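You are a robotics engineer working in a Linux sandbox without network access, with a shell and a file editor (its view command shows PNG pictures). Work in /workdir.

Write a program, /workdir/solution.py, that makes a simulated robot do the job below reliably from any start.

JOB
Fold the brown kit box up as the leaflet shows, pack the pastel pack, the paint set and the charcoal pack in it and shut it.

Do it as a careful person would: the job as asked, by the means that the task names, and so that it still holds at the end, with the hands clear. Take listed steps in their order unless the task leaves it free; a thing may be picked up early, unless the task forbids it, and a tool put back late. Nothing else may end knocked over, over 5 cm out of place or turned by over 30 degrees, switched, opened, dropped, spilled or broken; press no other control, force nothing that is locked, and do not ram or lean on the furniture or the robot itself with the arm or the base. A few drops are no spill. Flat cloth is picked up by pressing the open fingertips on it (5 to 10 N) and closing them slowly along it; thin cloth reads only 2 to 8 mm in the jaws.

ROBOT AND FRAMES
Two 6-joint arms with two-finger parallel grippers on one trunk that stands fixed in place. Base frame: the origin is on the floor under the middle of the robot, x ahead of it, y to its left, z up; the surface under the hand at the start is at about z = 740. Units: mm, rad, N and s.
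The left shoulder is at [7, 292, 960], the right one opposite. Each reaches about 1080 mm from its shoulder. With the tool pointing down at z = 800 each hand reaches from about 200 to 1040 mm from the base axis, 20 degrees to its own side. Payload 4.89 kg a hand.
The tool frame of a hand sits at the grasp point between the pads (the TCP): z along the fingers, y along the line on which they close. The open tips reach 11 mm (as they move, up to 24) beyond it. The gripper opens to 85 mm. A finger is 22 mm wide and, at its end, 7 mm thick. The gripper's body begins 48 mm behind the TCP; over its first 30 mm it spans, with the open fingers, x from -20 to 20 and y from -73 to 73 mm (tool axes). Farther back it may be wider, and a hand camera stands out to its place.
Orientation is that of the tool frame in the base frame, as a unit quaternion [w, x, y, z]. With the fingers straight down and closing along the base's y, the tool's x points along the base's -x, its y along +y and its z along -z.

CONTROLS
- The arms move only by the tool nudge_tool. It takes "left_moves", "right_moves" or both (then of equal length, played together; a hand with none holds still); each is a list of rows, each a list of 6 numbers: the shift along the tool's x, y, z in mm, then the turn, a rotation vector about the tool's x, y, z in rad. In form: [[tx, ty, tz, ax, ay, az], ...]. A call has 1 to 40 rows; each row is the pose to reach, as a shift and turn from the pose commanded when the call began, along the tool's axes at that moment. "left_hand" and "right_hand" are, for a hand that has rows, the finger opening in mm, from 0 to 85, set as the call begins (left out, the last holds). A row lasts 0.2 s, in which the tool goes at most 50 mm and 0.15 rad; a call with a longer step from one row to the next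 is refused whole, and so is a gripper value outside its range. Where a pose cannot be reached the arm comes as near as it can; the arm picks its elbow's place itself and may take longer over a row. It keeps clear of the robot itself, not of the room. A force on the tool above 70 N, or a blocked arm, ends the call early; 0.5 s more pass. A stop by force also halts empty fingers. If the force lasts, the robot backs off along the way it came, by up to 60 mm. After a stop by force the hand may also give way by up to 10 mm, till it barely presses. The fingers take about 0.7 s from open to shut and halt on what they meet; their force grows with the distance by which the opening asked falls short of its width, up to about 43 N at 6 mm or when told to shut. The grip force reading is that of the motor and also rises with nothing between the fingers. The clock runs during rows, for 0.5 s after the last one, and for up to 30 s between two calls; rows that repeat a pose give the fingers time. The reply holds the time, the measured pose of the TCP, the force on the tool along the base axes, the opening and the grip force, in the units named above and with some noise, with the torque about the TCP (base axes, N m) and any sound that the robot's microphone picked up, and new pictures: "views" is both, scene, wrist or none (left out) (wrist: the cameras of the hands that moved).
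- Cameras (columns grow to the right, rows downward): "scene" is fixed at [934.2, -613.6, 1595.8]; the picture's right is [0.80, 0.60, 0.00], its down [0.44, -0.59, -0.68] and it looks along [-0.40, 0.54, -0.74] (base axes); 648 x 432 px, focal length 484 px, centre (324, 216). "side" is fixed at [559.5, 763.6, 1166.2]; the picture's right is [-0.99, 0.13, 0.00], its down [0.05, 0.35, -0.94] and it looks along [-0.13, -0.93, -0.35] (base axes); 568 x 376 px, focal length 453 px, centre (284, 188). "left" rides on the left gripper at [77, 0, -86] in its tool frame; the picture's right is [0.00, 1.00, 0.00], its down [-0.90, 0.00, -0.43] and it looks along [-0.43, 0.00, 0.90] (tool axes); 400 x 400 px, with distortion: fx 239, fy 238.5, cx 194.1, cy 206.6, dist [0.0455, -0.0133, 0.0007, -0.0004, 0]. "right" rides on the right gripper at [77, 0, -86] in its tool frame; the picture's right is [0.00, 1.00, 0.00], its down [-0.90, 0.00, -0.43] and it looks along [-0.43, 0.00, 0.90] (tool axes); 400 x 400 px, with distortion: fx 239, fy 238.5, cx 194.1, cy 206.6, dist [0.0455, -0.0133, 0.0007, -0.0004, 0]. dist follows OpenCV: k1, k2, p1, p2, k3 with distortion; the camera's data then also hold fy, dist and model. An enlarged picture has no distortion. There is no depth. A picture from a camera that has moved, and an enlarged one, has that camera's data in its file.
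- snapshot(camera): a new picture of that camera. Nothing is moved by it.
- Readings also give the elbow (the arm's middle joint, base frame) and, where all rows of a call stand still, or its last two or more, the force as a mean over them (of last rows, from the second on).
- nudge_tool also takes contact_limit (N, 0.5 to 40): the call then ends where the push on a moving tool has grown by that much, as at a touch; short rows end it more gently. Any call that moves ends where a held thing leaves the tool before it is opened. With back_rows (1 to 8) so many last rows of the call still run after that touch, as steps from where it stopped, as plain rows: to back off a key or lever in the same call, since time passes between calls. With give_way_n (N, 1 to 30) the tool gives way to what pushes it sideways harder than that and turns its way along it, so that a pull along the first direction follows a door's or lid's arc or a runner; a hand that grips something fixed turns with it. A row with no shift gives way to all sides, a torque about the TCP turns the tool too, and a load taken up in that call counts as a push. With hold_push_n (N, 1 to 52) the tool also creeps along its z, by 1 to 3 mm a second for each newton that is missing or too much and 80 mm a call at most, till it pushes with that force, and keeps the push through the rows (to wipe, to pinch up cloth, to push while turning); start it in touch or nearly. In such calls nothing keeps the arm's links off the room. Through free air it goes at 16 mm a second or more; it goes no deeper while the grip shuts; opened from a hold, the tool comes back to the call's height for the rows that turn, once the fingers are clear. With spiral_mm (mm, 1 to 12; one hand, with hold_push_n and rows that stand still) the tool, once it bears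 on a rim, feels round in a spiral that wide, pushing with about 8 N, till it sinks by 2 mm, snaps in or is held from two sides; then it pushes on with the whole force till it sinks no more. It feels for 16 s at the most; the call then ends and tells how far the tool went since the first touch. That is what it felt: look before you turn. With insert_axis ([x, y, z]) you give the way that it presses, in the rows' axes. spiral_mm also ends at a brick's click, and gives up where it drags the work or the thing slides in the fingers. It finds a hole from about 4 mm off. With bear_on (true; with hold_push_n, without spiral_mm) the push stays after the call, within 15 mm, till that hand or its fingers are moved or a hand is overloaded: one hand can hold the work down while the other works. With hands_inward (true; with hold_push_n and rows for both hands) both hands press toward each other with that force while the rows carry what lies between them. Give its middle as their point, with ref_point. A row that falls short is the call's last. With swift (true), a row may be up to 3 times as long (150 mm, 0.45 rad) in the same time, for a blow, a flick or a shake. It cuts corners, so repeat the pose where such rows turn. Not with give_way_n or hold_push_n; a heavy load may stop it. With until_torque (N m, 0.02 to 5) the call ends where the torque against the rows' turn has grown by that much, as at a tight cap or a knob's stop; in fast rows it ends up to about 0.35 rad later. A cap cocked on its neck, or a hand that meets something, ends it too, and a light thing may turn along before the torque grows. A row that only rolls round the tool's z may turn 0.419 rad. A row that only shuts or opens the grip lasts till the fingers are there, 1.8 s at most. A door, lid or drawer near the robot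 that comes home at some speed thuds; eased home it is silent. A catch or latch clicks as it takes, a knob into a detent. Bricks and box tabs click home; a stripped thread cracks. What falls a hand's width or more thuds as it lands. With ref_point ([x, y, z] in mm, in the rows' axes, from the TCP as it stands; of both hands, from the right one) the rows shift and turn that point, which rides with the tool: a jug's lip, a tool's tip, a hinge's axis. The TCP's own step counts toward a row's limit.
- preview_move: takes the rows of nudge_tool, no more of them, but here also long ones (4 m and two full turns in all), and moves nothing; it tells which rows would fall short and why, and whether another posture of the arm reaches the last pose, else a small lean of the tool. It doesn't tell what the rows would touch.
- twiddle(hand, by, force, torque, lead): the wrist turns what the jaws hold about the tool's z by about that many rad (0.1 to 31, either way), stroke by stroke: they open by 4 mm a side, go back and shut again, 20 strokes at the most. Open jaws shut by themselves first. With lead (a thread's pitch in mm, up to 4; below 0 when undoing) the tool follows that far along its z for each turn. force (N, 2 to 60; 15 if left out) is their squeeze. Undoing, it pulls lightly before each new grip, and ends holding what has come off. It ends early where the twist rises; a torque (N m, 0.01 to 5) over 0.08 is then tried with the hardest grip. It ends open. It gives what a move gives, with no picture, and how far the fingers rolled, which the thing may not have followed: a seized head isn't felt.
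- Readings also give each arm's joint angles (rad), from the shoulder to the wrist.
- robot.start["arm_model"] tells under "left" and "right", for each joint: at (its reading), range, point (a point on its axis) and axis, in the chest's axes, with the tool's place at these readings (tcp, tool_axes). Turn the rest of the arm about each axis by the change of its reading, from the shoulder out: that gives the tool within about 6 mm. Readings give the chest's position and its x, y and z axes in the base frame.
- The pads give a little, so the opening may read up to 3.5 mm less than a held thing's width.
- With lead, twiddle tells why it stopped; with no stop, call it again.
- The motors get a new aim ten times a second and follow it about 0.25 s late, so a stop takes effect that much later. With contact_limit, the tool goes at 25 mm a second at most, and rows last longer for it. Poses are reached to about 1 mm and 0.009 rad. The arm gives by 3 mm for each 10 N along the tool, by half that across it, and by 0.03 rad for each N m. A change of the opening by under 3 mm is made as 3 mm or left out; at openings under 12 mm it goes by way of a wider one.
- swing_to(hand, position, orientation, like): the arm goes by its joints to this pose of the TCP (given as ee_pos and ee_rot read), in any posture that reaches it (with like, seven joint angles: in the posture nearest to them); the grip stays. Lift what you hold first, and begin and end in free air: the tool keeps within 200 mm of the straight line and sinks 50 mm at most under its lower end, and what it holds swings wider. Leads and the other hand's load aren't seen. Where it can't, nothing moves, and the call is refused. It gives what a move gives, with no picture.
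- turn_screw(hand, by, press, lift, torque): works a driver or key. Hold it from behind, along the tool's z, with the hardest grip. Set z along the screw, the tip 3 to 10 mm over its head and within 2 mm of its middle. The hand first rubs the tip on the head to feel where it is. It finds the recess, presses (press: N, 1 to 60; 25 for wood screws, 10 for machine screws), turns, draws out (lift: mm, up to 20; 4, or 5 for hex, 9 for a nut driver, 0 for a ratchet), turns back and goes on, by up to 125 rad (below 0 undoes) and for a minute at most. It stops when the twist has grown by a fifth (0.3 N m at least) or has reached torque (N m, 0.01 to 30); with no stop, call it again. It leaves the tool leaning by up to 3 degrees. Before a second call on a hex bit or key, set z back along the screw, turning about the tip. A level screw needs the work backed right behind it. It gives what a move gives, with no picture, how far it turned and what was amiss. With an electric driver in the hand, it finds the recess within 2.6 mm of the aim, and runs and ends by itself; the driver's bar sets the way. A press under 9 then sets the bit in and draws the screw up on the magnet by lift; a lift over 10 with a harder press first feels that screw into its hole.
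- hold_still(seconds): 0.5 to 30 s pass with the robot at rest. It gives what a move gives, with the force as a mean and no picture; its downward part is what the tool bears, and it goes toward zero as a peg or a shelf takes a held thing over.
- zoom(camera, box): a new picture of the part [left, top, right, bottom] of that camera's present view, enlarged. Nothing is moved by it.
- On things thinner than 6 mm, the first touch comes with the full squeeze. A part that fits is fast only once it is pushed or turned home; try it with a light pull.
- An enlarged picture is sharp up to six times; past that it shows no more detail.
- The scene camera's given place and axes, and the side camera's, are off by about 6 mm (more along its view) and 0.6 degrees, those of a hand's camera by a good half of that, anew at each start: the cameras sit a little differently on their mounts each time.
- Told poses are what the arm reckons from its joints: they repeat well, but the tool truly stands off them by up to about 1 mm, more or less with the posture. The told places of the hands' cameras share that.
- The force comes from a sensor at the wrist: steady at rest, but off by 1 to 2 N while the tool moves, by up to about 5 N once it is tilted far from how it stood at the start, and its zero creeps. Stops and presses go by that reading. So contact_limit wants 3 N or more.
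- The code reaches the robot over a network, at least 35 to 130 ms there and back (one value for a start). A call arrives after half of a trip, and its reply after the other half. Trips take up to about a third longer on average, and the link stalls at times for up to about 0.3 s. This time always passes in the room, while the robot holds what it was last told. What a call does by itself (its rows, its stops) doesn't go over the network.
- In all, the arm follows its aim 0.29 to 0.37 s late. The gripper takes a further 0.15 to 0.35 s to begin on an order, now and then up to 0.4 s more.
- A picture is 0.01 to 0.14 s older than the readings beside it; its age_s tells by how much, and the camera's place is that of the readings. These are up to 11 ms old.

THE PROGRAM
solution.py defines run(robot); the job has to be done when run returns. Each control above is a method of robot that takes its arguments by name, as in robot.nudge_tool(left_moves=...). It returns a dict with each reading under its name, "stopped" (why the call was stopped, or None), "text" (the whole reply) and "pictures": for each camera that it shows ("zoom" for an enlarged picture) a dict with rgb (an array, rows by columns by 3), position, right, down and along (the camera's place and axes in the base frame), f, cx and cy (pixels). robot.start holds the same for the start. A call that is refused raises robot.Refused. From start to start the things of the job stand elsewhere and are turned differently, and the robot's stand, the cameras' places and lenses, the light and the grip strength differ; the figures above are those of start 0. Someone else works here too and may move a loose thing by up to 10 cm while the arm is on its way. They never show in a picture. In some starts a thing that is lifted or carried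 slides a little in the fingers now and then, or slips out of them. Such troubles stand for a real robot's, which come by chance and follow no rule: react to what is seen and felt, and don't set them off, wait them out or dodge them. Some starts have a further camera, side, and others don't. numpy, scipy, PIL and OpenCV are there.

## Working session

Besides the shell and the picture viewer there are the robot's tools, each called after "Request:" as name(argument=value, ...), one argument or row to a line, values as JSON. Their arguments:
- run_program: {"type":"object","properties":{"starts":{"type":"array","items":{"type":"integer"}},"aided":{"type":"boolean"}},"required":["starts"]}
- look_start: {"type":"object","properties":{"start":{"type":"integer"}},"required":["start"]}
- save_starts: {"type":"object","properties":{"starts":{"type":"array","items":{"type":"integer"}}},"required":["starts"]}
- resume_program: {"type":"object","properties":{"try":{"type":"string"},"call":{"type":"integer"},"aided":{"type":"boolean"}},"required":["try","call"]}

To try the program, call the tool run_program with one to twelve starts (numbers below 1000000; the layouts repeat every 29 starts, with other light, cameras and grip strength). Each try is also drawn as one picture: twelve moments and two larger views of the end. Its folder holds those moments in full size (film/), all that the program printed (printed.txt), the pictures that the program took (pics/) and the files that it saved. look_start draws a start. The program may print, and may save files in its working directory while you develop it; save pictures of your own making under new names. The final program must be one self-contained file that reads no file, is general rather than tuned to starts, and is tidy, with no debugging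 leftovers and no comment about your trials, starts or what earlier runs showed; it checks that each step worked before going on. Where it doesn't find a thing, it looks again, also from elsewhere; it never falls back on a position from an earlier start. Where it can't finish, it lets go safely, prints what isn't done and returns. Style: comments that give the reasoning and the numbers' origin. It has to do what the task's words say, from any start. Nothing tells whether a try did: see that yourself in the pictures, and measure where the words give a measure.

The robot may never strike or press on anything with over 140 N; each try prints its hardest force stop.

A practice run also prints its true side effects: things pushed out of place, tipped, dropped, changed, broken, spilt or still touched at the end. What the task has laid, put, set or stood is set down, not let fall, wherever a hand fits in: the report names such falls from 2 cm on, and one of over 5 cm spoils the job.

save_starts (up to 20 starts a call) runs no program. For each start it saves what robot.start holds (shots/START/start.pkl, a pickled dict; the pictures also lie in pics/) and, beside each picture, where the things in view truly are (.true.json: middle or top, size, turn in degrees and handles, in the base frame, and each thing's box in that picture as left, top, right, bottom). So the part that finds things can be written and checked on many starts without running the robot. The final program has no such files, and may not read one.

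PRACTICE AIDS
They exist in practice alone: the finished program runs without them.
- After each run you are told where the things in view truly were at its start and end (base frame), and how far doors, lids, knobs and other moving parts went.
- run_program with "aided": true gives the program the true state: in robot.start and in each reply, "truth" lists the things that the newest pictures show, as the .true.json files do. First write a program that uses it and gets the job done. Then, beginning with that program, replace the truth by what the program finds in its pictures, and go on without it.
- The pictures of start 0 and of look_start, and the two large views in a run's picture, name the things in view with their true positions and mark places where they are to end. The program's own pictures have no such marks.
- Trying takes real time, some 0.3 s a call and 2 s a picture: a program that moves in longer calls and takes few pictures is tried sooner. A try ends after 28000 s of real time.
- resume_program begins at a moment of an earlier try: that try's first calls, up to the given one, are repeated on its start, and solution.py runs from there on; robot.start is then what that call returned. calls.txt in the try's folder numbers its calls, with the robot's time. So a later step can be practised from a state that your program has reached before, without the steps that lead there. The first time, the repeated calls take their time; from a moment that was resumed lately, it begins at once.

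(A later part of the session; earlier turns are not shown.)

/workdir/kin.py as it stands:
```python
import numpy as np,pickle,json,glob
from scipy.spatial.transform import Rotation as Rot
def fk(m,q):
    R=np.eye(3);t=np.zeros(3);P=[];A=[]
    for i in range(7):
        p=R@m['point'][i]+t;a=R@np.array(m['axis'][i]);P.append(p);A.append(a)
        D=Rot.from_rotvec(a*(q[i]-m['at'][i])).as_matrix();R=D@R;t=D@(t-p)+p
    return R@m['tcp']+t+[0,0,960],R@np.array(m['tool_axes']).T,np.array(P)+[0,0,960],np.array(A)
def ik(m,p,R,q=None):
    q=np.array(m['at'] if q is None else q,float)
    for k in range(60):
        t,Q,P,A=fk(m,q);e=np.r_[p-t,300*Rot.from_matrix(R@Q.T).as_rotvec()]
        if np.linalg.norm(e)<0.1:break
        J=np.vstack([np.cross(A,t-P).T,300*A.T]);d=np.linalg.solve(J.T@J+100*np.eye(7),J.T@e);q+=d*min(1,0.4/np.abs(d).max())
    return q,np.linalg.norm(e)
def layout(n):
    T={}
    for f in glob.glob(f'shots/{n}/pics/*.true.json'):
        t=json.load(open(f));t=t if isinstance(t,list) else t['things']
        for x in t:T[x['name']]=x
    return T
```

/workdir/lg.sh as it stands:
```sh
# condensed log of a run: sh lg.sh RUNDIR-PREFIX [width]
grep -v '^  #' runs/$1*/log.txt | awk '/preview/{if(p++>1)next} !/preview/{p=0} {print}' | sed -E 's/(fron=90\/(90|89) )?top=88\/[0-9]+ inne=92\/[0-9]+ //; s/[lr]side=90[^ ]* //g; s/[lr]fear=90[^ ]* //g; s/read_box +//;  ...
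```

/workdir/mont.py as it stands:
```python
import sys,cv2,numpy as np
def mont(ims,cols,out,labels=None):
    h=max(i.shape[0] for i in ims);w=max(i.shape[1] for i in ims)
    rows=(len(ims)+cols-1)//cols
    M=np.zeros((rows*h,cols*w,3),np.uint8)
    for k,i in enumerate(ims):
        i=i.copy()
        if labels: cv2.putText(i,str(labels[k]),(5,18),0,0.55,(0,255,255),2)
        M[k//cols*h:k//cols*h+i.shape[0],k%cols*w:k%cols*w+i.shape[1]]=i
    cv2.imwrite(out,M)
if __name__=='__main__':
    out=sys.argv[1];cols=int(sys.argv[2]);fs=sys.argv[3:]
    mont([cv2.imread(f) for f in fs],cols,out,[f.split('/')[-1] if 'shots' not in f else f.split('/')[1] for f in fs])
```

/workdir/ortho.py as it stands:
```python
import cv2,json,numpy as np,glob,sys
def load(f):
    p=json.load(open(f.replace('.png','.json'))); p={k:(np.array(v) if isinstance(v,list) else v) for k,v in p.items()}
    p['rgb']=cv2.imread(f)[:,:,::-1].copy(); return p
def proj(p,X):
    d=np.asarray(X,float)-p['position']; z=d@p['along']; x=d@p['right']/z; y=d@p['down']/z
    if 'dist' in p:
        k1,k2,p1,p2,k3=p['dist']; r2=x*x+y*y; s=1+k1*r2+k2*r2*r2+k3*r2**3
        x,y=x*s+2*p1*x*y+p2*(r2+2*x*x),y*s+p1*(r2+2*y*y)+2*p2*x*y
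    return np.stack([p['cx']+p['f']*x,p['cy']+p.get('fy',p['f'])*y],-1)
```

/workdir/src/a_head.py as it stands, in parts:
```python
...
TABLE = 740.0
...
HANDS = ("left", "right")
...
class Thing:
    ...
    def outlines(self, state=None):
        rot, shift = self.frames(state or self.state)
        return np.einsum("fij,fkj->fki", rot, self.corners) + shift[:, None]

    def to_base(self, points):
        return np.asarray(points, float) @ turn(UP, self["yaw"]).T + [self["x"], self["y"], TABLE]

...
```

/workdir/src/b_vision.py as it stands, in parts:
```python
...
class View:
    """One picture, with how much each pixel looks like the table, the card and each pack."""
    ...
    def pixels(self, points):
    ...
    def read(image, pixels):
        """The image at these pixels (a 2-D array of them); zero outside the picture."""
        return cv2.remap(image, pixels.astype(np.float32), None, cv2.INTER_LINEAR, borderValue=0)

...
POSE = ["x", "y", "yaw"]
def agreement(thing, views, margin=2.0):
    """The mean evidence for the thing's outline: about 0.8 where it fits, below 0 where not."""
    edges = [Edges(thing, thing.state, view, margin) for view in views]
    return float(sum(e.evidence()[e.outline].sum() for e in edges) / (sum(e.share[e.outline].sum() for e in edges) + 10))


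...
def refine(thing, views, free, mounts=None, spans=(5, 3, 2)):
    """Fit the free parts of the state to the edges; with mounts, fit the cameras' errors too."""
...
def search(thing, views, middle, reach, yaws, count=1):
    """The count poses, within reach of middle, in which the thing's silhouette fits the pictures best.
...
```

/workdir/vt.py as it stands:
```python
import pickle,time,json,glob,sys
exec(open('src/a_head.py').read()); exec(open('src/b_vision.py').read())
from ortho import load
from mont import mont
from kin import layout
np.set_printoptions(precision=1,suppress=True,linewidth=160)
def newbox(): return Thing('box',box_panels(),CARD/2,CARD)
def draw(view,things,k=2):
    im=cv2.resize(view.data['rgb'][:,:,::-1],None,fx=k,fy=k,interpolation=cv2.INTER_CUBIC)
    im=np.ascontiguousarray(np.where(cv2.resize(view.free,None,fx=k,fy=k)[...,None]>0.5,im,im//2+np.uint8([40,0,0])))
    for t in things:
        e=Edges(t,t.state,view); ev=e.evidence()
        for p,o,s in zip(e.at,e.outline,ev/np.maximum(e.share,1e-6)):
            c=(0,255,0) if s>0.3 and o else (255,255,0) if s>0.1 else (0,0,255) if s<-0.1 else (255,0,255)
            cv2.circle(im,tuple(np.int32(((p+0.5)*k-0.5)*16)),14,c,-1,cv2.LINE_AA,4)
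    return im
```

Request:
run_program(
  starts=[30,37,39,40,42,44,49,57],
  aided=true,
)

```text
start 30: the program ran to its end; ended at 1032 s after 524 calls; force stops 0; side effects: none; picture: runs/044_start30/film.png
truly, at the start (base frame, mm): brown kit box middle [376.0, 52.0, 741.0], turned -71.0 degrees; pastel pack middle [361.0, 372.0, 749.0], turned 74.0 degrees; brown kit box inside top [378.0, 52.0, 742.0], turned -71.0 degrees; paint set middle [306.0, -174.0, 748.0], turned 86.0 degrees; charcoal pack middle [456.0, -159.0, 748.0], turned -75.0 degrees; leaflet middle [802.0, 117.0, 873.0], turned -84.0 degrees; brown kit box right lid wing middle [582.0, 13.0, 741.0], turned to 0.0 degrees (shut 90.0, open 0.0); brown kit box left lid wing middle [516.0, 208.0, 741.0], turned to 0.0 degrees (shut 90.0, open 0.0); brown kit box lid flap middle [625.0, 136.0, 741.0], turned to -0.0 degrees (shut 90.0, open 0.0); brown kit box right back ear middle [498.0, -25.0, 741.0], turned to 0.0 degrees (shut 90.0, open 0.0); brown kit box lid middle [546.0, 109.0, 741.0], turned to 0.0 degrees (shut 90.0, open 0.0); brown kit box right side middle [413.0, -55.0, 741.0], turned to -0.0 degrees (shut 90.0, open 0.0); brown kit box left back ear middle [426.0, 187.0, 741.0], turned to 0.0 degrees (shut 90.0, open 0.0); brown kit box back wall middle [463.0, 81.0, 741.0], turned to -0.0 degrees (shut 90.0, open 0.0); brown kit box right front ear middle [326.0, -84.0, 741.0], turned to -0.0 degrees (shut 90.0, open 0.0)
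truly, at the end (base frame, mm): brown kit box middle [346.0, 38.0, 741.0], turned -71.0 degrees; pastel pack middle [332.0, 80.0, 751.0], turned -161.0 degrees; brown kit box inside top [347.0, 38.0, 742.0], turned -71.0 degrees; paint set middle [362.0, -3.0, 750.0], turned 19.0 degrees; charcoal pack middle [348.0, 39.0, 750.0], turned -161.0 degrees; brown kit box right side middle [374.0, -44.0, 768.0], turned to 89.3 degrees (shut 90.0, open 0.0); brown kit box right lid wing middle [374.0, -38.0, 774.0], turned to 96.3 degrees (shut 90.0, open 0.0); brown kit box left back ear middle [387.0, 113.0, 768.0], turned to 89.5 degrees (shut 90.0, open 0.0); brown kit box left lid wing middle [323.0, 114.0, 774.0], turned to 96.3 degrees (shut 90.0, open 0.0); brown kit box left side middle [319.0, 119.0, 768.0], turned to 89.3 degrees (shut 90.0, open 0.0); brown kit box right front ear middle [305.0, -36.0, 768.0], turned to 89.6 degrees (shut 90.0, open 0.0); brown kit box right back ear middle [424.0, 3.0, 768.0], turned to 89.5 degrees (shut 90.0, open 0.0); brown kit box back wall middle [409.0, 59.0, 768.0], turned to 87.8 degrees (shut 90.0, open 0.0); brown kit box lid middle [352.0, 39.0, 794.0], turned to 92.5 degrees (shut 90.0, open 0.0); brown kit box wall top middle [287.0, 18.0, 794.0], turned to 86.6 degrees (shut 90.0, open 0.0); brown kit box left front ear middle [269.0, 72.0, 768.0], turned to 89.6 degrees (shut 90.0, open 0.0)
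truly, parts that move: brown kit box right lid wing turns from 90 (shut) to 0 (open) degrees: 0 at the start, 0 to 164.1 on the way, 96.3 at the end; brown kit box left lid wing turns from 90 (shut) to 0 (open) degrees: 0 at the start, 0 to 164.1 on the way, 96.3 at the end; brown kit box lid flap turns from 90 (shut) to 0 (open) degrees: -0 at the start, -0 to 115.1 on the way, 86.1 at the end; brown kit box right back ear turns from 90 (shut) to 0 (open) degrees: 0 at the start, -11.6 to 146.2 on the way, 89.5 at the end; brown kit box lid turns from 90 (shut) to 0 (open) degrees: 0 at the start, 0 to 92.5 on the way, 92.5 at the end; brown kit box right side turns from 90 (shut) to 0 (open) degrees: -0 at the start, -0 to 143.4 on the way, 89.3 at the end; brown kit box left back ear turns from 90 (shut) to 0 (open) degrees: 0 at the start, -12.8 to 144.6 on the way, 89.5 at the end; brown kit box back wall turns from 90 (shut) to 0 (open) degrees: -0 at the start, -0.3 to 90.5 on the way, 87.8 at the end
done 523 1029.2

start 37: the program ran to its end; ended at 1060 s after 531 calls; force stops 0; side effects: none; picture: runs/044_start37/film.png
truly, at the start (base frame, mm): brown kit box middle [538.0, 136.0, 741.0], turned -110.0 degrees; pastel pack middle [495.0, 338.0, 749.0], turned -24.0 degrees; brown kit box inside top [539.0, 136.0, 742.0], turned -110.0 degrees; paint set middle [477.0, -254.0, 748.0], turned 29.0 degrees; charcoal pack middle [614.0, -169.0, 748.0], turned 93.0 degrees; brown kit box left front ear middle [490.0, 273.0, 741.0], turned to -0.0 degrees (shut 90.0, open 0.0); brown kit box left side middle [576.0, 242.0, 741.0], turned to -0.0 degrees (shut 90.0, open 0.0); brown kit box right lid wing middle [674.0, -22.0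, 741.0], turned to 0.0 degrees (shut 90.0, open 0.0); brown kit box left back ear middle [661.0, 211.0, 741.0], turned to 0.0 degrees (shut 90.0, open 0.0); brown kit box front wall middle [452.0, 168.0, 741.0], turned to -0.0 degrees (shut 90.0, open 0.0); brown kit box wall top middle [425.0, 178.0, 741.0], turned to -0.0 degrees (shut 90.0, open 0.0); brown kit box inner wall middle [398.0, 187.0, 741.0], turned to -0.0 degrees (shut 90.0, open 0.0); brown kit box right back ear middle [584.0, 0.0, 741.0], turned to 0.0 degrees (shut 90.0, open 0.0); brown kit box back wall middle [623.0, 105.0, 741.0], turned to -0.0 degrees (shut 90.0, open 0.0); brown kit box lid flap middle [784.0, 47.0, 741.0], turned to -0.0 degrees (shut 90.0, open 0.0); brown kit box left lid wing middle [744.0, 170.0, 741.0], turned to 0.0 degrees (shut 90.0, open 0.0)
truly, at the end (base frame, mm): brown kit box middle [507.0, 153.0, 741.0], turned -109.0 degrees; pastel pack middle [525.0, 194.0, 751.0], turned -19.0 degrees; brown kit box inside top [508.0, 153.0, 742.0], turned -109.0 degrees; paint set middle [497.0, 111.0, 750.0], turned -19.0 degrees; charcoal pack middle [511.0, 154.0, 750.0], turned -19.0 degrees; brown kit box right lid wing middle [483.0, 76.0, 774.0], turned to 96.6 degrees (shut 90.0, open 0.0); brown kit box right side middle [479.0, 71.0, 768.0], turned to 89.3 degrees (shut 90.0, open 0.0); brown kit box left front ear middle [467.0, 227.0, 768.0], turned to 89.6 degrees (shut 90.0, open 0.0); brown kit box left side middle [535.0, 235.0, 768.0], turned to 89.3 degrees (shut 90.0, open 0.0); brown kit box left lid wing middle [535.0, 228.0, 774.0], turned to 96.4 degrees (shut 90.0, open 0.0); brown kit box right back ear middle [547.0, 78.0, 768.0], turned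 to 89.5 degrees (shut 90.0, open 0.0); brown kit box wall top middle [448.0, 173.0, 794.0], turned to 86.9 degrees (shut 90.0, open 0.0); brown kit box right front ear middle [430.0, 119.0, 768.0], turned to 89.6 degrees (shut 90.0, open 0.0); brown kit box front wall middle [446.0, 174.0, 768.0], turned to 89.5 degrees (shut 90.0, open 0.0); brown kit box lid flap middle [454.0, 171.0, 771.0], turned to 86.1 degrees (shut 90.0, open 0.0); brown kit box inner wall middle [450.0, 173.0, 768.0], turned to 93.6 degrees (shut 90.0, open 0.0)
truly, parts that move: brown kit box left front ear turns from 90 (shut) to 0 (open) degrees: -0 at the start, -8.6 to 147.6 on the way, 89.6 at the end; brown kit box left side turns from 90 (shut) to 0 (open) degrees: -0 at the start, -0 to 141.7 on the way, 89.3 at the end; brown kit box right lid wing turns from 90 (shut) to 0 (open) degrees: 0 at the start, 0 to 164.3 on the way, 96.6 at the end; brown kit box left back ear turns from 90 (shut) to 0 (open) degrees: 0 at the start, -8.6 to 146.2 on the way, 89.5 at the end; brown kit box front wall turns from 90 (shut) to 0 (open) degrees: -0 at the start, -0 to 90.5 on the way, 89.5 at the end; brown kit box wall top turns from 90 (shut) to 0 (open) degrees: -0 at the start, -0 to 90.6 on the way, 86.9 at the end; brown kit box inner wall turns from 90 (shut) to 0 (open) degrees: -0 at the start, -0 to 156 on the way, 93.6 at the end; brown kit box right back ear turns from 90 (shut) to 0 (open) degrees: 0 at the start, -10.7 to 143.6 on the way, 89.5 at the end
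done 530 1057.3

start 39: the program ran to its end; ended at 1168 s after 615 calls; force stops 0; side effects: none; picture: runs/044_start39/film.png
truly, at the start (base frame, mm): brown kit box middle [489.0, 53.0, 741.0], turned -107.0 degrees; pastel pack middle [402.0, 232.0, 750.0], turned -112.0 degrees; brown kit box inside top [490.0, 53.0, 742.0], turned -107.0 degrees; paint set middle [401.0, -221.0, 748.0], turned 76.0 degrees; charcoal pack middle [550.0, -245.0, 748.0], turned 106.0 degrees; brown kit box left side middle [522.0, 161.0, 741.0], turned to -0.1 degrees (shut 90.0, open 0.0); brown kit box left back ear middle [608.0, 134.0, 741.0], turned to 0.0 degrees (shut 90.0, open 0.0); brown kit box right lid wing middle [633.0, -99.0, 741.0], turned to 0.0 degrees (shut 90.0, open 0.0); brown kit box left front ear middle [434.0, 187.0, 741.0], turned to -0.1 degrees (shut 90.0, open 0.0); brown kit box left lid wing middle [693.0, 97.0, 741.0], turned to 0.0 degrees (shut 90.0, open 0.0); brown kit box right back ear middle [542.0, -81.0, 741.0], turned to 0.0 degrees (shut 90.0, open 0.0); brown kit box back wall middle [576.0, 26.0, 741.0], turned to 0.0 degrees (shut 90.0, open 0.0); brown kit box right side middle [455.0, -55.0, 741.0], turned to -0.0 degrees (shut 90.0, open 0.0); brown kit box front wall middle [401.0, 80.0, 741.0], turned to -0.0 degrees (shut 90.0, open 0.0); brown kit box lid flap middle [739.0, -24.0, 741.0], turned to 0.0 degrees (shut 90.0, open 0.0); brown kit box lid middle [659.0, 0.0, 741.0], turned to 0.0 degrees (shut 90.0, open 0.0)
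truly, at the end (base frame, mm): brown kit box middle [453.0, 67.0, 741.0], turned -107.0 degrees; pastel pack middle [467.0, 109.0, 751.0], turned -16.0 degrees; brown kit box inside top [454.0, 66.0, 742.0], turned -107.0 degrees; paint set middle [446.0, 24.0, 750.0], turned -16.0 degrees; charcoal pack middle [453.0, 68.0, 750.0], turned -16.0 degrees; brown kit box right lid wing middle [432.0, -11.0, 774.0], turned to 96.1 degrees (shut 90.0, open 0.0); brown kit box right side middle [428.0, -16.0, 768.0], turned to 89.3 degrees (shut 90.0, open 0.0); brown kit box left side middle [478.0, 149.0, 768.0], turned to 89.3 degrees (shut 90.0, open 0.0); brown kit box left lid wing middle [478.0, 143.0, 774.0], turned to 97.3 degrees (shut 90.0, open 0.0); brown kit box left front ear middle [410.0, 139.0, 768.0], turned to 89.6 degrees (shut 90.0, open 0.0); brown kit box right back ear middle [496.0, -7.0, 768.0], turned to 89.5 degrees (shut 90.0, open 0.0); brown kit box wall top middle [393.0, 85.0, 794.0], turned to 84.9 degrees (shut 90.0, open 0.0); brown kit box right front ear middle [377.0, 30.0, 768.0], turned to 89.6 degrees (shut 90.0, open 0.0); brown kit box left back ear middle [530.0, 104.0, 768.0], turned to 89.5 degrees (shut 90.0, open 0.0); brown kit box lid middle [458.0, 65.0, 794.0], turned to 92.4 degrees (shut 90.0, open 0.0); brown kit box lid flap middle [399.0, 83.0, 771.0], turned to 86.2 degrees (shut 90.0, open 0.0)
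truly, parts that move: brown kit box left side turns from 90 (shut) to 0 (open) degrees: -0.1 at the start, -0.1 to 142.8 on the way, 89.3 at the end; brown kit box left back ear turns from 90 (shut) to 0 (open) degrees: 0 at the start, -10.3 to 146.1 on the way, 89.5 at the end; brown kit box right lid wing turns from 90 (shut) to 0 (open) degrees: 0 at the start, 0 to 163.7 on the way, 96.1 at the end; brown kit box left front ear turns from 90 (shut) to 0 (open) degrees: -0.1 at the start, -10.4 to 143.9 on the way, 89.6 at the end; brown kit box left lid wing turns from 90 (shut) to 0 (open) degrees: 0 at the start, 0 to 165.1 on the way, 97.3 at the end; brown kit box right back ear turns from 90 (shut) to 0 (open) degrees: 0 at the start, -12 to 144.9 on the way, 89.5 at the end; brown kit box back wall turns from 90 (shut) to 0 (open) degrees: 0 at the start, 0 to 90.5 on the way, 87.8 at the end; brown kit box right side turns from 90 (shut) to 0 (open) degrees: -0 at the start, -0 to 143.6 on the way, 89.3 at the end
folding the left side: a pack had to be moved aside
packing the charcoal pack: the charcoal pack is not between the fingers
done 614 1166.1

start 40: the program ran to its end; ended at 1220 s after 603 calls; force stops 0; side effects: none; picture: runs/044_start40/film.png
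truly, at the start (base frame, mm): brown kit box middle [522.0, -60.0, 741.0], turned -69.0 degrees; pastel pack middle [484.0, 126.0, 749.0], turned 15.0 degrees; brown kit box inside top [523.0, -60.0, 742.0], turned -69.0 degrees; paint set middle [482.0, -331.0, 748.0], turned -92.0 degrees; charcoal pack middle [588.0, -390.0, 748.0], turned 169.0 degrees; brown kit box left back ear middle [565.0, 77.0, 741.0], turned to 0.0 degrees (shut 90.0, open 0.0); brown kit box left side middle [481.0, 45.0, 741.0], turned to -0.0 degrees (shut 90.0, open 0.0); brown kit box left lid wing middle [654.0, 101.0, 741.0], turned to 0.0 degrees (shut 90.0, open 0.0); brown kit box back wall middle [607.0, -27.0, 741.0], turned to -0.0 degrees (shut 90.0, open 0.0); brown kit box right front ear middle [477.0, -198.0, 741.0], turned to -0.0 degrees (shut 90.0, open 0.0); brown kit box lid middle [688.0, 5.0, 741.0], turned to -0.0 degrees (shut 90.0, open 0.0); brown kit box left front ear middle [396.0, 11.0, 741.0], turned to -0.0 degrees (shut 90.0, open 0.0); brown kit box right side middle [563.0, -165.0, 741.0], turned to -0.0 degrees (shut 90.0, open 0.0); brown kit box front wall middle [437.0, -93.0, 741.0], turned to -0.0 degrees (shut 90.0, open 0.0); brown kit box lid flap middle [766.0, 35.0, 741.0], turned to -0.0 degrees (shut 90.0, open 0.0); brown kit box right back ear middle [647.0, -132.0, 741.0], turned to 0.0 degrees (shut 90.0, open 0.0)
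truly, at the end (base frame, mm): brown kit box middle [495.0, -78.0, 741.0], turned -69.0 degrees; pastel pack middle [481.0, -35.0, 751.0], turned 20.0 degrees; brown kit box inside top [497.0, -77.0, 742.0], turned -69.0 degrees; paint set middle [515.0, -118.0, 750.0], turned -160.0 degrees; charcoal pack middle [498.0, -76.0, 750.0], turned -159.0 degrees; brown kit box left lid wing middle [469.0, -2.0, 774.0], turned to 96.9 degrees (shut 90.0, open 0.0); brown kit box left side middle [465.0, 3.0, 768.0], turned to 89.3 degrees (shut 90.0, open 0.0); brown kit box right front ear middle [457.0, -153.0, 768.0], turned to 89.6 degrees (shut 90.0, open 0.0); brown kit box right side middle [526.0, -158.0, 768.0], turned to 89.3 degrees (shut 90.0, open 0.0); brown kit box right lid wing middle [526.0, -152.0, 774.0], turned to 95.9 degrees (shut 90.0, open 0.0); brown kit box left back ear middle [534.0, -1.0, 768.0], turned to 89.5 degrees (shut 90.0, open 0.0); brown kit box wall top middle [437.0, -100.0, 794.0], turned to 84.6 degrees (shut 90.0, open 0.0); brown kit box left front ear middle [417.0, -46.0, 768.0], turned to 89.6 degrees (shut 90.0, open 0.0); brown kit box front wall middle [435.0, -100.0, 768.0], turned to 89.5 degrees (shut 90.0, open 0.0); brown kit box lid flap middle [442.0, -97.0, 771.0], turned to 86.2 degrees (shut 90.0, open 0.0); brown kit box inner wall middle [439.0, -99.0, 768.0], turned to 95.8 degrees (shut 90.0, open 0.0)
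truly, parts that move: brown kit box left back ear turns from 90 (shut) to 0 (open) degrees: 0 at the start, -11 to 144.3 on the way, 89.5 at the end; brown kit box left side turns from 90 (shut) to 0 (open) degrees: -0 at the start, -0 to 143.1 on the way, 89.3 at the end; brown kit box left lid wing turns from 90 (shut) to 0 (open) degrees: 0 at the start, 0 to 165.1 on the way, 96.9 at the end; brown kit box back wall turns from 90 (shut) to 0 (open) degrees: -0 at the start, -0.9 to 87.8 on the way, 87.8 at the end; brown kit box right front ear turns from 90 (shut) to 0 (open) degrees: -0 at the start, -8.9 to 149.1 on the way, 89.6 at the end; brown kit box lid turns from 90 (shut) to 0 (open) degrees: -0 at the start, -0 to 92.4 on the way, 92.4 at the end; brown kit box left front ear turns from 90 (shut) to 0 (open) degrees: -0 at the start, -11.1 to 145.6 on the way, 89.6 at the end; brown kit box right side turns from 90 (shut) to 0 (open) degrees: -0 at the start, -0 to 142 on the way, 89.3 at the end
folding the left side: a pack had to be moved aside
packing the pastel pack: the pastel pack slipped out of the fingers
done 602 1217.5

start 42: the program ran to its end; ended at 1079 s after 569 calls; force stops 0; side effects: none; picture: runs/044_start42/film.png
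truly, at the start (base frame, mm): brown kit box middle [417.0, 43.0, 741.0], turned -77.0 degrees; pastel pack middle [353.0, 214.0, 750.0], turned 111.0 degrees; brown kit box inside top [418.0, 43.0, 742.0], turned -77.0 degrees; paint set middle [294.0, -228.0, 748.0], turned -92.0 degrees; charcoal pack middle [460.0, -276.0, 748.0], turned -4.0 degrees; brown kit box left lid wing middle [572.0, 183.0, 741.0], turned to 0.0 degrees (shut 90.0, open 0.0); brown kit box left back ear middle [480.0, 172.0, 741.0], turned to 0.0 degrees (shut 90.0, open 0.0); brown kit box lid flap middle [672.0, 101.0, 741.0], turned to 0.0 degrees (shut 90.0, open 0.0); brown kit box lid middle [591.0, 82.0, 741.0], turned to 0.0 degrees (shut 90.0, open 0.0); brown kit box back wall middle [505.0, 63.0, 741.0], turned to -0.0 degrees (shut 90.0, open 0.0); brown kit box left side middle [392.0, 153.0, 741.0], turned to -0.1 degrees (shut 90.0, open 0.0); brown kit box right lid wing middle [617.0, -17.0, 741.0], turned to 0.0 degrees (shut 90.0, open 0.0); leaflet middle [799.0, -22.0, 873.0], turned -95.0 degrees; brown kit box right back ear middle [530.0, -47.0, 741.0], turned to 0.0 degrees (shut 90.0, open 0.0); brown kit box left front ear middle [303.0, 132.0, 741.0], turned to 0.0 degrees (shut 90.0, open 0.0); brown kit box right side middle [441.0, -67.0, 741.0], turned to 0.0 degrees (shut 90.0, open 0.0)
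truly, at the end (base frame, mm): brown kit box middle [383.0, 33.0, 741.0], turned -77.0 degrees; pastel pack middle [375.0, 78.0, 751.0], turned -167.0 degrees; brown kit box inside top [384.0, 33.0, 742.0], turned -77.0 degrees; paint set middle [395.0, -8.0, 750.0], turned -168.0 degrees; charcoal pack middle [384.0, 36.0, 750.0], turned 13.0 degrees; brown kit box right side middle [402.0, -51.0, 768.0], turned to 89.3 degrees (shut 90.0, open 0.0); brown kit box right lid wing middle [403.0, -44.0, 774.0], turned to 97.8 degrees (shut 90.0, open 0.0); brown kit box left lid wing middle [367.0, 112.0, 774.0], turned to 96.5 degrees (shut 90.0, open 0.0); brown kit box left side middle [364.0, 117.0, 768.0], turned to 89.3 degrees (shut 90.0, open 0.0); brown kit box left back ear middle [431.0, 103.0, 768.0], turned to 89.5 degrees (shut 90.0, open 0.0); brown kit box right front ear middle [335.0, -36.0, 768.0], turned to 89.6 degrees (shut 90.0, open 0.0); brown kit box right back ear middle [457.0, -10.0, 768.0], turned to 89.5 degrees (shut 90.0, open 0.0); brown kit box wall top middle [322.0, 19.0, 794.0], turned to 85.9 degrees (shut 90.0, open 0.0); brown kit box lid middle [388.0, 34.0, 794.0], turned to 92.4 degrees (shut 90.0, open 0.0); brown kit box left front ear middle [309.0, 75.0, 768.0], turned to 89.6 degrees (shut 90.0, open 0.0); brown kit box back wall middle [447.0, 47.0, 768.0], turned to 87.8 degrees (shut 90.0, open 0.0)
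truly, parts that move: brown kit box left lid wing turns from 90 (shut) to 0 (open) degrees: 0 at the start, 0 to 164.7 on the way, 96.5 at the end; brown kit box left back ear turns from 90 (shut) to 0 (open) degrees: 0 at the start, -8.5 to 145.9 on the way, 89.5 at the end; brown kit box lid flap turns from 90 (shut) to 0 (open) degrees: 0 at the start, 0 to 113.8 on the way, 86.2 at the end; brown kit box lid turns from 90 (shut) to 0 (open) degrees: 0 at the start, 0 to 92.4 on the way, 92.4 at the end; brown kit box back wall turns from 90 (shut) to 0 (open) degrees: -0 at the start, -0.4 to 90.5 on the way, 87.8 at the end; brown kit box left side turns from 90 (shut) to 0 (open) degrees: -0.1 at the start, -0.1 to 141.9 on the way, 89.3 at the end; brown kit box right lid wing turns from 90 (shut) to 0 (open) degrees: 0 at the start, 0 to 165.9 on the way, 97.8 at the end; brown kit box right back ear turns from 90 (shut) to 0 (open) degrees: 0 at the start, -14.1 to 144.4 on the way, 89.5 at the end
folding the left side: a pack had to be moved aside
done 568 1076.3

start 44: the program ran to its end; ended at 1095 s after 544 calls; force stops 0; side effects: none; picture: runs/044_start44/film.png
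truly, at the start (base frame, mm): brown kit box middle [497.0, -56.0, 741.0], turned -52.0 degrees; pastel pack middle [442.0, 223.0, 749.0], turned 116.0 degrees; brown kit box inside top [498.0, -55.0, 742.0], turned -52.0 degrees; paint set middle [399.0, -283.0, 748.0], turned 137.0 degrees; charcoal pack middle [528.0, -357.0, 748.0], turned -12.0 degrees; brown kit box lid middle [637.0, 55.0, 741.0], turned to -0.0 degrees (shut 90.0, open 0.0); brown kit box lid flap middle [703.0, 107.0, 741.0], turned to -0.0 degrees (shut 90.0, open 0.0); brown kit box back wall middle [568.0, 1.0, 741.0], turned to -0.0 degrees (shut 90.0, open 0.0); brown kit box right lid wing middle [703.0, -23.0, 741.0], turned to 0.0 degrees (shut 90.0, open 0.0); brown kit box left lid wing middle [576.0, 138.0, 741.0], turned to 0.0 degrees (shut 90.0, open 0.0); brown kit box right back ear middle [638.0, -87.0, 741.0], turned to 0.0 degrees (shut 90.0, open 0.0); brown kit box left back ear middle [498.0, 89.0, 741.0], turned to 0.0 degrees (shut 90.0, open 0.0); brown kit box right side middle [567.0, -144.0, 741.0], turned to -0.0 degrees (shut 90.0, open 0.0); brown kit box left side middle [427.0, 33.0, 741.0], turned to -0.0 degrees (shut 90.0, open 0.0); leaflet middle [892.0, -120.0, 873.0], turned -93.0 degrees; brown kit box front wall middle [425.0, -112.0, 741.0], turned to -0.0 degrees (shut 90.0, open 0.0)
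truly, at the end (base frame, mm): brown kit box middle [477.0, -84.0, 741.0], turned -52.0 degrees; pastel pack middle [452.0, -48.0, 751.0], turned -142.0 degrees; brown kit box inside top [478.0, -83.0, 742.0], turned -52.0 degrees; paint set middle [507.0, -117.0, 750.0], turned 38.0 degrees; charcoal pack middle [480.0, -82.0, 750.0], turned 38.0 degrees; brown kit box right front ear middle [463.0, -167.0, 768.0], turned to 89.6 degrees (shut 90.0, open 0.0); brown kit box left back ear middle [490.0, 1.0, 768.0], turned to 89.5 degrees (shut 90.0, open 0.0); brown kit box left lid wing middle [429.0, -19.0, 774.0], turned to 96.1 degrees (shut 90.0, open 0.0); brown kit box left side middle [424.0, -16.0, 768.0], turned to 89.3 degrees (shut 90.0, open 0.0); brown kit box wall top middle [428.0, -122.0, 794.0], turned to 85.7 degrees (shut 90.0, open 0.0); brown kit box right lid wing middle [528.0, -146.0, 774.0], turned to 95.8 degrees (shut 90.0, open 0.0); brown kit box right side middle [530.0, -152.0, 768.0], turned to 89.3 degrees (shut 90.0, open 0.0); brown kit box front wall middle [426.0, -124.0, 768.0], turned to 89.5 degrees (shut 90.0, open 0.0); brown kit box lid flap middle [432.0, -119.0, 771.0], turned to 86.1 degrees (shut 90.0, open 0.0); brown kit box inner wall middle [430.0, -121.0, 768.0], turned to 94.7 degrees (shut 90.0, open 0.0); brown kit box back wall middle [529.0, -43.0, 768.0], turned to 87.8 degrees (shut 90.0, open 0.0)
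truly, parts that move: brown kit box lid turns from 90 (shut) to 0 (open) degrees: -0 at the start, -0.1 to 92.5 on the way, 92.4 at the end; brown kit box lid flap turns from 90 (shut) to 0 (open) degrees: -0 at the start, -0 to 114.4 on the way, 86.1 at the end; brown kit box back wall turns from 90 (shut) to 0 (open) degrees: -0 at the start, -1.3 to 90.5 on the way, 87.8 at the end; brown kit box right lid wing turns from 90 (shut) to 0 (open) degrees: 0 at the start, 0 to 163.2 on the way, 95.8 at the end; brown kit box left lid wing turns from 90 (shut) to 0 (open) degrees: 0 at the start, 0 to 163.7 on the way, 96.1 at the end; brown kit box right back ear turns from 90 (shut) to 0 (open) degrees: 0 at the start, -7.7 to 146.4 on the way, 89.5 at the end; brown kit box left back ear turns from 90 (shut) to 0 (open) degrees: 0 at the start, -11.3 to 144.5 on the way, 89.5 at the end; brown kit box right side turns from 90 (shut) to 0 (open) degrees: -0 at the start, -0 to 141.5 on the way, 89.3 at the end
done 543 1092.3

start 49: the program ran to its end; ended at 240 s after 207 calls; force stops 0; side effects: none; picture: runs/044_start49/film.png
truly, at the start (base frame, mm): brown kit box middle [368.0, 31.0, 741.0], turned -117.0 degrees; pastel pack middle [330.0, 262.0, 749.0], turned -66.0 degrees; brown kit box inside top [369.0, 31.0, 742.0], turned -117.0 degrees; paint set middle [306.0, -250.0, 748.0], turned 94.0 degrees; charcoal pack middle [445.0, -254.0, 748.0], turned -41.0 degrees; brown kit box right lid wing middle [485.0, -142.0, 741.0], turned to 0.0 degrees (shut 90.0, open 0.0); brown kit box lid flap middle [603.0, -86.0, 741.0], turned to -0.0 degrees (shut 90.0, open 0.0); brown kit box left lid wing middle [577.0, 41.0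, 741.0], turned to 0.0 degrees (shut 90.0, open 0.0); leaflet middle [806.0, -60.0, 873.0], turned -82.0 degrees; brown kit box left back ear middle [500.0, 91.0, 741.0], turned to 0.0 degrees (shut 90.0, open 0.0); brown kit box lid middle [528.0, -49.0, 741.0], turned to -0.0 degrees (shut 90.0, open 0.0); brown kit box left side middle [419.0, 132.0, 741.0], turned to -0.0 degrees (shut 90.0, open 0.0); brown kit box right back ear middle [399.0, -110.0, 741.0], turned to 0.0 degrees (shut 90.0, open 0.0); brown kit box back wall middle [450.0, -10.0, 741.0], turned to -0.0 degrees (shut 90.0, open 0.0); brown kit box left front ear middle [337.0, 173.0, 741.0], turned to -0.0 degrees (shut 90.0, open 0.0)
truly, at the end (base frame, mm): brown kit box middle [368.0, 31.0, 741.0], turned -117.0 degrees; pastel pack middle [330.0, 262.0, 749.0], turned -66.0 degrees; brown kit box inside top [369.0, 31.0, 742.0], turned -117.0 degrees; paint set middle [306.0, -250.0, 748.0], turned 94.0 degrees; charcoal pack middle [445.0, -254.0, 748.0], turned -41.0 degrees; brown kit box right lid wing middle [485.0, -142.0, 741.0], turned to 0.0 degrees (shut 90.0, open 0.0); brown kit box right back ear middle [399.0, -110.0, 741.0], turned to 0.0 degrees (shut 90.0, open 0.0); brown kit box left front ear middle [337.0, 173.0, 741.0], turned to -0.0 degrees (shut 90.0, open 0.0); brown kit box left side middle [419.0, 132.0, 741.0], turned to -0.0 degrees (shut 90.0, open 0.0); brown kit box right side middle [318.0, -69.0, 741.0], turned to -0.0 degrees (shut 90.0, open 0.0); brown kit box lid middle [528.0, -49.0, 741.0], turned to -0.0 degrees (shut 90.0, open 0.0); brown kit box lid flap middle [603.0, -86.0, 741.0], turned to -0.0 degrees (shut 90.0, open 0.0); brown kit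 box left back ear middle [500.0, 91.0, 741.0], turned to 0.0 degrees (shut 90.0, open 0.0); brown kit box back wall middle [450.0, -10.0, 741.0], turned to -0.0 degrees (shut 90.0, open 0.0); brown kit box front wall middle [287.0, 72.0, 741.0], turned to -0.0 degrees (shut 90.0, open 0.0); brown kit box wall top middle [261.0, 85.0, 741.0], turned to -0.0 degrees (shut 90.0, open 0.0)
truly, parts that move: brown kit box right lid wing turns from 90 (shut) to 0 (open) degrees: 0 at the start, 0 to 0 on the way, 0 at the end; brown kit box lid flap turns from 90 (shut) to 0 (open) degrees: -0 at the start, -0 to -0 on the way, -0 at the end; brown kit box left lid wing turns from 90 (shut) to 0 (open) degrees: 0 at the start, 0 to 0 on the way, 0 at the end; brown kit box left back ear turns from 90 (shut) to 0 (open) degrees: 0 at the start, 0 to 0 on the way, 0 at the end; brown kit box lid turns from 90 (shut) to 0 (open) degrees: -0 at the start, -0 to -0 on the way, -0 at the end; brown kit box left side turns from 90 (shut) to 0 (open) degrees: -0 at the start, -0 to -0 on the way, -0 at the end; brown kit box right back ear turns from 90 (shut) to 0 (open) degrees: 0 at the start, 0 to 0 on the way, 0 at the end; brown kit box back wall turns from 90 (shut) to 0 (open) degrees: -0 at the start, -0 to -0 on the way, -0 at the end
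FAILED finding the blank and the packs Unfinished('the kit box was not found')

start 57: the program ran to its end; ended at 1158 s after 603 calls; force stops 0; side effects: none; picture: runs/044_start57/film.png
truly, at the start (base frame, mm): brown kit box middle [506.0, -55.0, 741.0], turned -123.0 degrees; pastel pack middle [414.0, 146.0, 750.0], turned -114.0 degrees; brown kit box inside top [507.0, -56.0, 742.0], turned -123.0 degrees; paint set middle [425.0, -317.0, 748.0], turned -93.0 degrees; charcoal pack middle [514.0, -396.0, 748.0], turned 179.0 degrees; brown kit box left front ear middle [489.0, 89.0, 741.0], turned to -0.0 degrees (shut 90.0, open 0.0); brown kit box left side middle [566.0, 40.0, 741.0], turned to 0.0 degrees (shut 90.0, open 0.0); brown kit box right lid wing middle [604.0, -240.0, 741.0], turned to 0.0 degrees (shut 90.0, open 0.0); brown kit box left back ear middle [642.0, -9.0, 741.0], turned to 0.0 degrees (shut 90.0, open 0.0); brown kit box front wall middle [429.0, -6.0, 741.0], turned to -0.0 degrees (shut 90.0, open 0.0); brown kit box wall top middle [404.0, 10.0, 741.0], turned to 0.0 degrees (shut 90.0, open 0.0); brown kit box right back ear middle [521.0, -198.0, 741.0], turned to -0.0 degrees (shut 90.0, open 0.0); brown kit box inner wall middle [381.0, 25.0, 741.0], turned to 0.0 degrees (shut 90.0, open 0.0); brown kit box lid flap middle [726.0, -196.0, 741.0], turned to -0.0 degrees (shut 90.0, open 0.0); brown kit box back wall middle [582.0, -104.0, 741.0], turned to -0.0 degrees (shut 90.0, open 0.0); brown kit box lid middle [656.0, -151.0, 741.0], turned to 0.0 degrees (shut 90.0, open 0.0)
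truly, at the end (base frame, mm): brown kit box middle [481.0, -31.0, 741.0], turned -122.0 degrees; pastel pack middle [507.0, 6.0, 751.0], turned -31.0 degrees; brown kit box inside top [482.0, -32.0, 742.0], turned -122.0 degrees; paint set middle [460.0, -70.0, 750.0], turned 149.0 degrees; charcoal pack middle [484.0, -30.0, 750.0], turned 148.0 degrees; brown kit box left front ear middle [458.0, 51.0, 768.0], turned to 89.6 degrees (shut 90.0, open 0.0); brown kit box right lid wing middle [440.0, -100.0, 774.0], turned to 97.0 degrees (shut 90.0, open 0.0); brown kit box right side middle [435.0, -104.0, 768.0], turned to 89.3 degrees (shut 90.0, open 0.0); brown kit box right back ear middle [503.0, -113.0, 768.0], turned to 89.5 degrees (shut 90.0, open 0.0); brown kit box wall top middle [428.0, 3.0, 794.0], turned to 86.0 degrees (shut 90.0, open 0.0); brown kit box left lid wing middle [525.0, 36.0, 774.0], turned to 96.6 degrees (shut 90.0, open 0.0); brown kit box left side middle [527.0, 42.0, 768.0], turned to 89.3 degrees (shut 90.0, open 0.0); brown kit box front wall middle [426.0, 4.0, 768.0], turned to 89.5 degrees (shut 90.0, open 0.0); brown kit box lid flap middle [433.0, -1.0, 771.0], turned to 86.2 degrees (shut 90.0, open 0.0); brown kit box inner wall middle [430.0, 1.0, 768.0], turned to 94.4 degrees (shut 90.0, open 0.0); brown kit box lid middle [485.0, -34.0, 794.0], turned to 92.4 degrees (shut 90.0, open 0.0)
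truly, parts that move: brown kit box left front ear turns from 90 (shut) to 0 (open) degrees: -0 at the start, -8.2 to 147.3 on the way, 89.6 at the end; brown kit box left side turns from 90 (shut) to 0 (open) degrees: 0 at the start, 0 to 141.7 on the way, 89.3 at the end; brown kit box right lid wing turns from 90 (shut) to 0 (open) degrees: 0 at the start, 0 to 165 on the way, 97 at the end; brown kit box left back ear turns from 90 (shut) to 0 (open) degrees: 0 at the start, -8.2 to 146.5 on the way, 89.5 at the end; brown kit box front wall turns from 90 (shut) to 0 (open) degrees: -0 at the start, -0 to 90.5 on the way, 89.5 at the end; brown kit box wall top turns from 90 (shut) to 0 (open) degrees: 0 at the start, 0 to 89.7 on the way, 86 at the end; brown kit box right back ear turns from 90 (shut) to 0 (open) degrees: -0 at the start, -11.7 to 143.5 on the way, 89.5 at the end; brown kit box inner wall turns from 90 (shut) to 0 (open) degrees: 0 at the start, 0 to 156 on the way, 94.4 at the end
folding the left side: a pack had to be moved aside
done 602 1155.9
```

```bash
cd /workdir; sh lg.sh 044_start49 | head -20; cat > sv.py <<'EOF'
from pk import *
run=sys.argv[1]; lo=int(sys.argv[2]) if len(sys.argv)>2 else 0
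d=glob.glob(f'runs/{run}*')[0]
fs=sorted(glob.glob(d+'/pics/*.png'),key=lambda f:int(f.split('/')[-1].split('_')[0])); f0=[f for f in fs if f.split('/')[-1].startswith('000')]; fs=[f for f in fs if f not in f0]
b=newbox(); v0=[View(f.split('_')[-1][:-4],load(f)) for f in f0]
b.state.update(*search(b,v0,(480,0),300,np.arange(-180,180,5.0))); print([f.split('/')[-1] for f in f0],b['x'],b['y'],b['yaw'])
W={};views=[]
for f in fs[:12]:
    c='left' if 'left' in f else 'right'; v=View(c,load(f),W.get(c)); W[c]=v.white; views.append(v)
m={h:np.zeros(6) for h in HANDS}
b.state.update(*search(b,views,(b['x'],b['y']),130,b['yaw']+np.arange(-30,31,2.))); print(b['x'],b['y'],b['yaw'])
refine(b,views,POSE,spans=(10,6));refine(b,views,POSE,m);print(b['x'],b['y'],b['yaw'],m,W)
ag=[round(agreement(b,[v]),2) for v in views]; print(ag)
mont([cv2.resize(draw(v,[b])[:480],None,fx=.5,fy=.5,interpolation=cv2.INTER_AREA) for v in views],4,'v/a.png',[str(a) for a in ag])
EOF
export OMP_NUM_THREADS=1; python3 sv.py 044_start49
```

```text
STEP 0 #0 t0 finding the blank and the packs
LOOK #206 t240 survey FAIL {'left': array([0., 0., 0., 0., 0., 0.]), 'right': array([0., 0., 0., 0., 0., 0.])} box(369,31,-27) dpos [1.1 -0. ] dyaw 0.3 paste d[-330. -262.] 66 paint d[-306. 250.] 86 charc d[-445. 254.] 41
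FAILED finding the blank and the packs Traceback (most recent call last):
 File "solution.py", line 1503, in run
 step(*arguments)
 ~~~~^^^^^^^^^^^^
 File "solution.py", line 1474, in w
 r = fn(self, *a, **k); ok = ''; return r
 File "solution.py", line 712, in survey
 raise Unfinished("the kit box was not found")
<run_path>.Unfinished: the kit box was not found

LOOK #207 t240 end box(369,31,-27) dpos [1.1 -0. ] dyaw 0.3 paste d[-330. -262.] 66 paint d[-306. 250.] 86 charc d[-445. 254.] 41
['000_scene.png', '000_left.png', '000_right.png', '000_side.png'] 368.0 28.0 -25.0
368.0 32.0 -27.0
369.0653545014643 31.056787620161483 -26.669815069475458 {'left': array([ 1.7,  3.7, -2.4, -0.1, -0.4, -0.4]), 'right': array([-5.6,  5. , -3.4, -0.8, -0.5, -0.1])} {'left': array([161.8, 157.4, 157.3], dtype=float32), 'right': array([152. , 153. , 157.5], dtype=float32)}
[0.89, 0.93, 0.88, 0.9, 0.9, 0.9, 0.86, 0.84, 0.06, 0.9, 0.92, 0.89]
```

View /workdir/v/a.png

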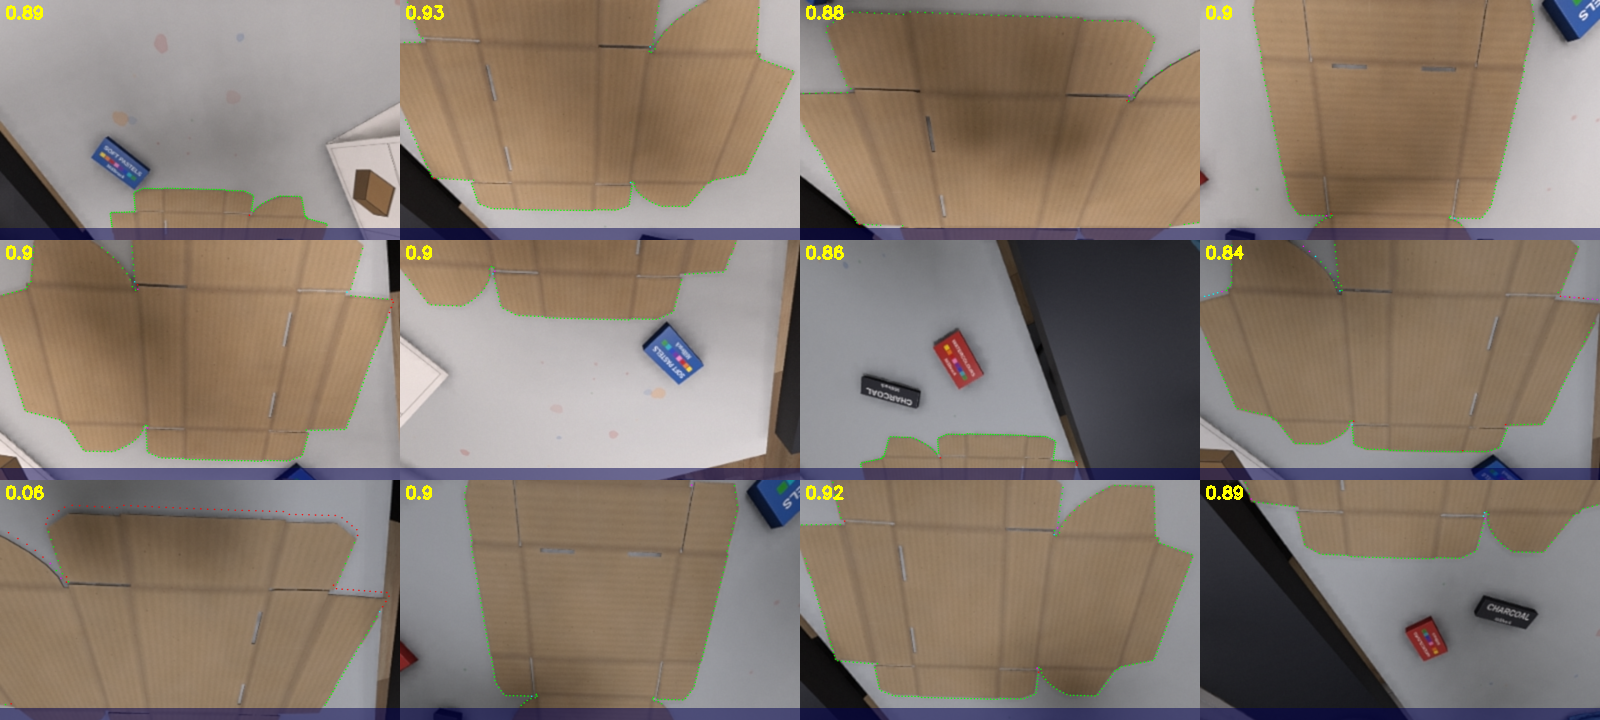

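```bash
cd /workdir && sed -i 's/refine(b,views,POSE,m);print/refine(b,views,POSE,m,(12,8,5,3,2));print/' sv.py && export OMP_NUM_THREADS=1; python3 sv.py 044_start49; cat > te.py <<'EOF'
from vt import *
ims=[];lab=[]
for n in range(29):
    S=pickle.load(open(f'shots/{n}/start.pkl','rb')); T=layout(n); t=T['brown kit box']; b=newbox(); b.state.update(x=t['centre'][0],y=t['centre'][1],yaw=t['yaw']+90)
    v=View('scene',S['pictures']['scene'])
    xs=np.arange(100,330,2.); ys=np.arange(-450,451,10.)
    g=np.stack(np.meshgrid(xs,ys,TABLE),-1)[:,:,0]; m=v.read(v.table,v.pixels(g))>0.5
    first=[(y,xs[np.argmax([r[i:i+8].all() for i in range(len(xs)-8)])]) for y,r in zip(ys,m)]
    f=np.array(first); fing=b.to_base((-174.5-6-22,0,0)); 
    print(n,'edge',np.percentile(f[:,1],[20,50]),'left',np.median(f[-20:,1]),'right',np.median(f[:20,1]),'blank minx',b.outlines()[...,0].min().round(),'finger near/far',b.to_base((-181,0,0))[0].round(),fing[0].round())
EOF
python3 te.py
```

```text
['000_scene.png', '000_left.png', '000_right.png', '000_side.png'] 368.0 28.0 -25.0
368.0 32.0 -27.0
369.288414994689 31.523981212785028 -26.68068817816413 {'left': array([ 2.1,  2.4, -2.7,  0.1, -0.4, -0.3]), 'right': array([-5.4, -3.5, -7.1,  0.4, -0.5, -0.2])} {'left': array([161.8, 157.4, 157.3], dtype=float32), 'right': array([152. , 153. , 157.5], dtype=float32)}
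[0.88, 0.93, 0.88, 0.89, 0.9, 0.9, 0.84, 0.94, 0.86, 0.88, 0.89, 0.9]
0 edge [178. 278.] left 278.0 right 185.0 blank minx 274.0 finger near/far 316.0 298.0
1 edge [100. 102.] left 181.0 right 101.0 blank minx 184.0 finger near/far 205.0 185.0
2 edge [100. 166.] left 100.0 right 166.0 blank minx 234.0 finger near/far 252.0 231.0
3 edge [100. 100.] left 100.0 right 222.0 blank minx 231.0 finger near/far 268.0 249.0
4 edge [214. 216.] left 216.0 right 238.0 blank minx 249.0 finger near/far 266.0 245.0
5 edge [106. 224.] left 226.0 right 182.0 blank minx 282.0 finger near/far 276.0 254.0
6 edge [210. 212.] left 218.0 right 100.0 blank minx 234.0 finger near/far 237.0 216.0
7 edge [100. 236.] left 236.0 right 100.0 blank minx 238.0 finger near/far 244.0 222.0
8 edge [100. 100.] left 100.0 right 100.0 blank minx 346.0 finger near/far 368.0 348.0
9 edge [100. 182.] left 184.0 right 100.0 blank minx 201.0 finger near/far 210.0 189.0
10 edge [270. 274.] left 272.0 right 280.0 blank minx 298.0 finger near/far 316.0 295.0
11 edge [100. 100.] left 100.0 right 100.0 blank minx 329.0 finger near/far 353.0 333.0
12 edge [228. 228.] left 228.0 right 262.0 blank minx 259.0 finger near/far 300.0 282.0
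13 edge [100. 100.] left 100.0 right 100.0 blank minx 228.0 finger near/far 241.0 220.0
14 edge [100. 164.] left 100.0 right 164.0 blank minx 233.0 finger near/far 250.0 229.0
15 edge [100. 286.] left 288.0 right 100.0 blank minx 309.0 finger near/far 354.0 337.0
16 edge [100. 216.] left 216.0 right 100.0 blank minx 229.0 finger near/far 271.0 253.0
17 edge [100. 100.] left 152.0 right 100.0 blank minx 189.0 finger near/far 204.0 183.0
18 edge [174. 184.] left 184.0 right 174.0 blank minx 184.0 finger near/far 187.0 166.0
19 edge [100. 228.] left 100.0 right 100.0 blank minx 259.0 finger near/far 276.0 255.0
20 edge [178. 190.] left 192.0 right 177.0 blank minx 175.0 finger near/far 207.0 188.0
21 edge [182. 184.] left 186.0 right 140.0 blank minx 228.0 finger near/far 243.0 222.0
22 edge [186. 188.] left 186.0 right 190.0 blank minx 209.0 finger near/far 208.0 187.0
23 edge [100. 270.] left 270.0 right 272.0 blank minx 257.0 finger near/far 296.0 278.0
24 edge [100. 100.] left 100.0 right 100.0 blank minx 276.0 finger near/far 311.0 293.0
25 edge [100. 100.] left 100.0 right 100.0 blank minx 344.0 finger near/far 355.0 334.0
26 edge [174. 284.] left 286.0 right 174.0 blank minx 271.0 finger near/far 291.0 270.0
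27 edge [160. 272.] left 272.0 right 285.0 blank minx 282.0 finger near/far 319.0 300.0
28 edge [100. 194.] left 212.0 right 276.0 blank minx 315.0 finger near/far 354.0 336.0
```

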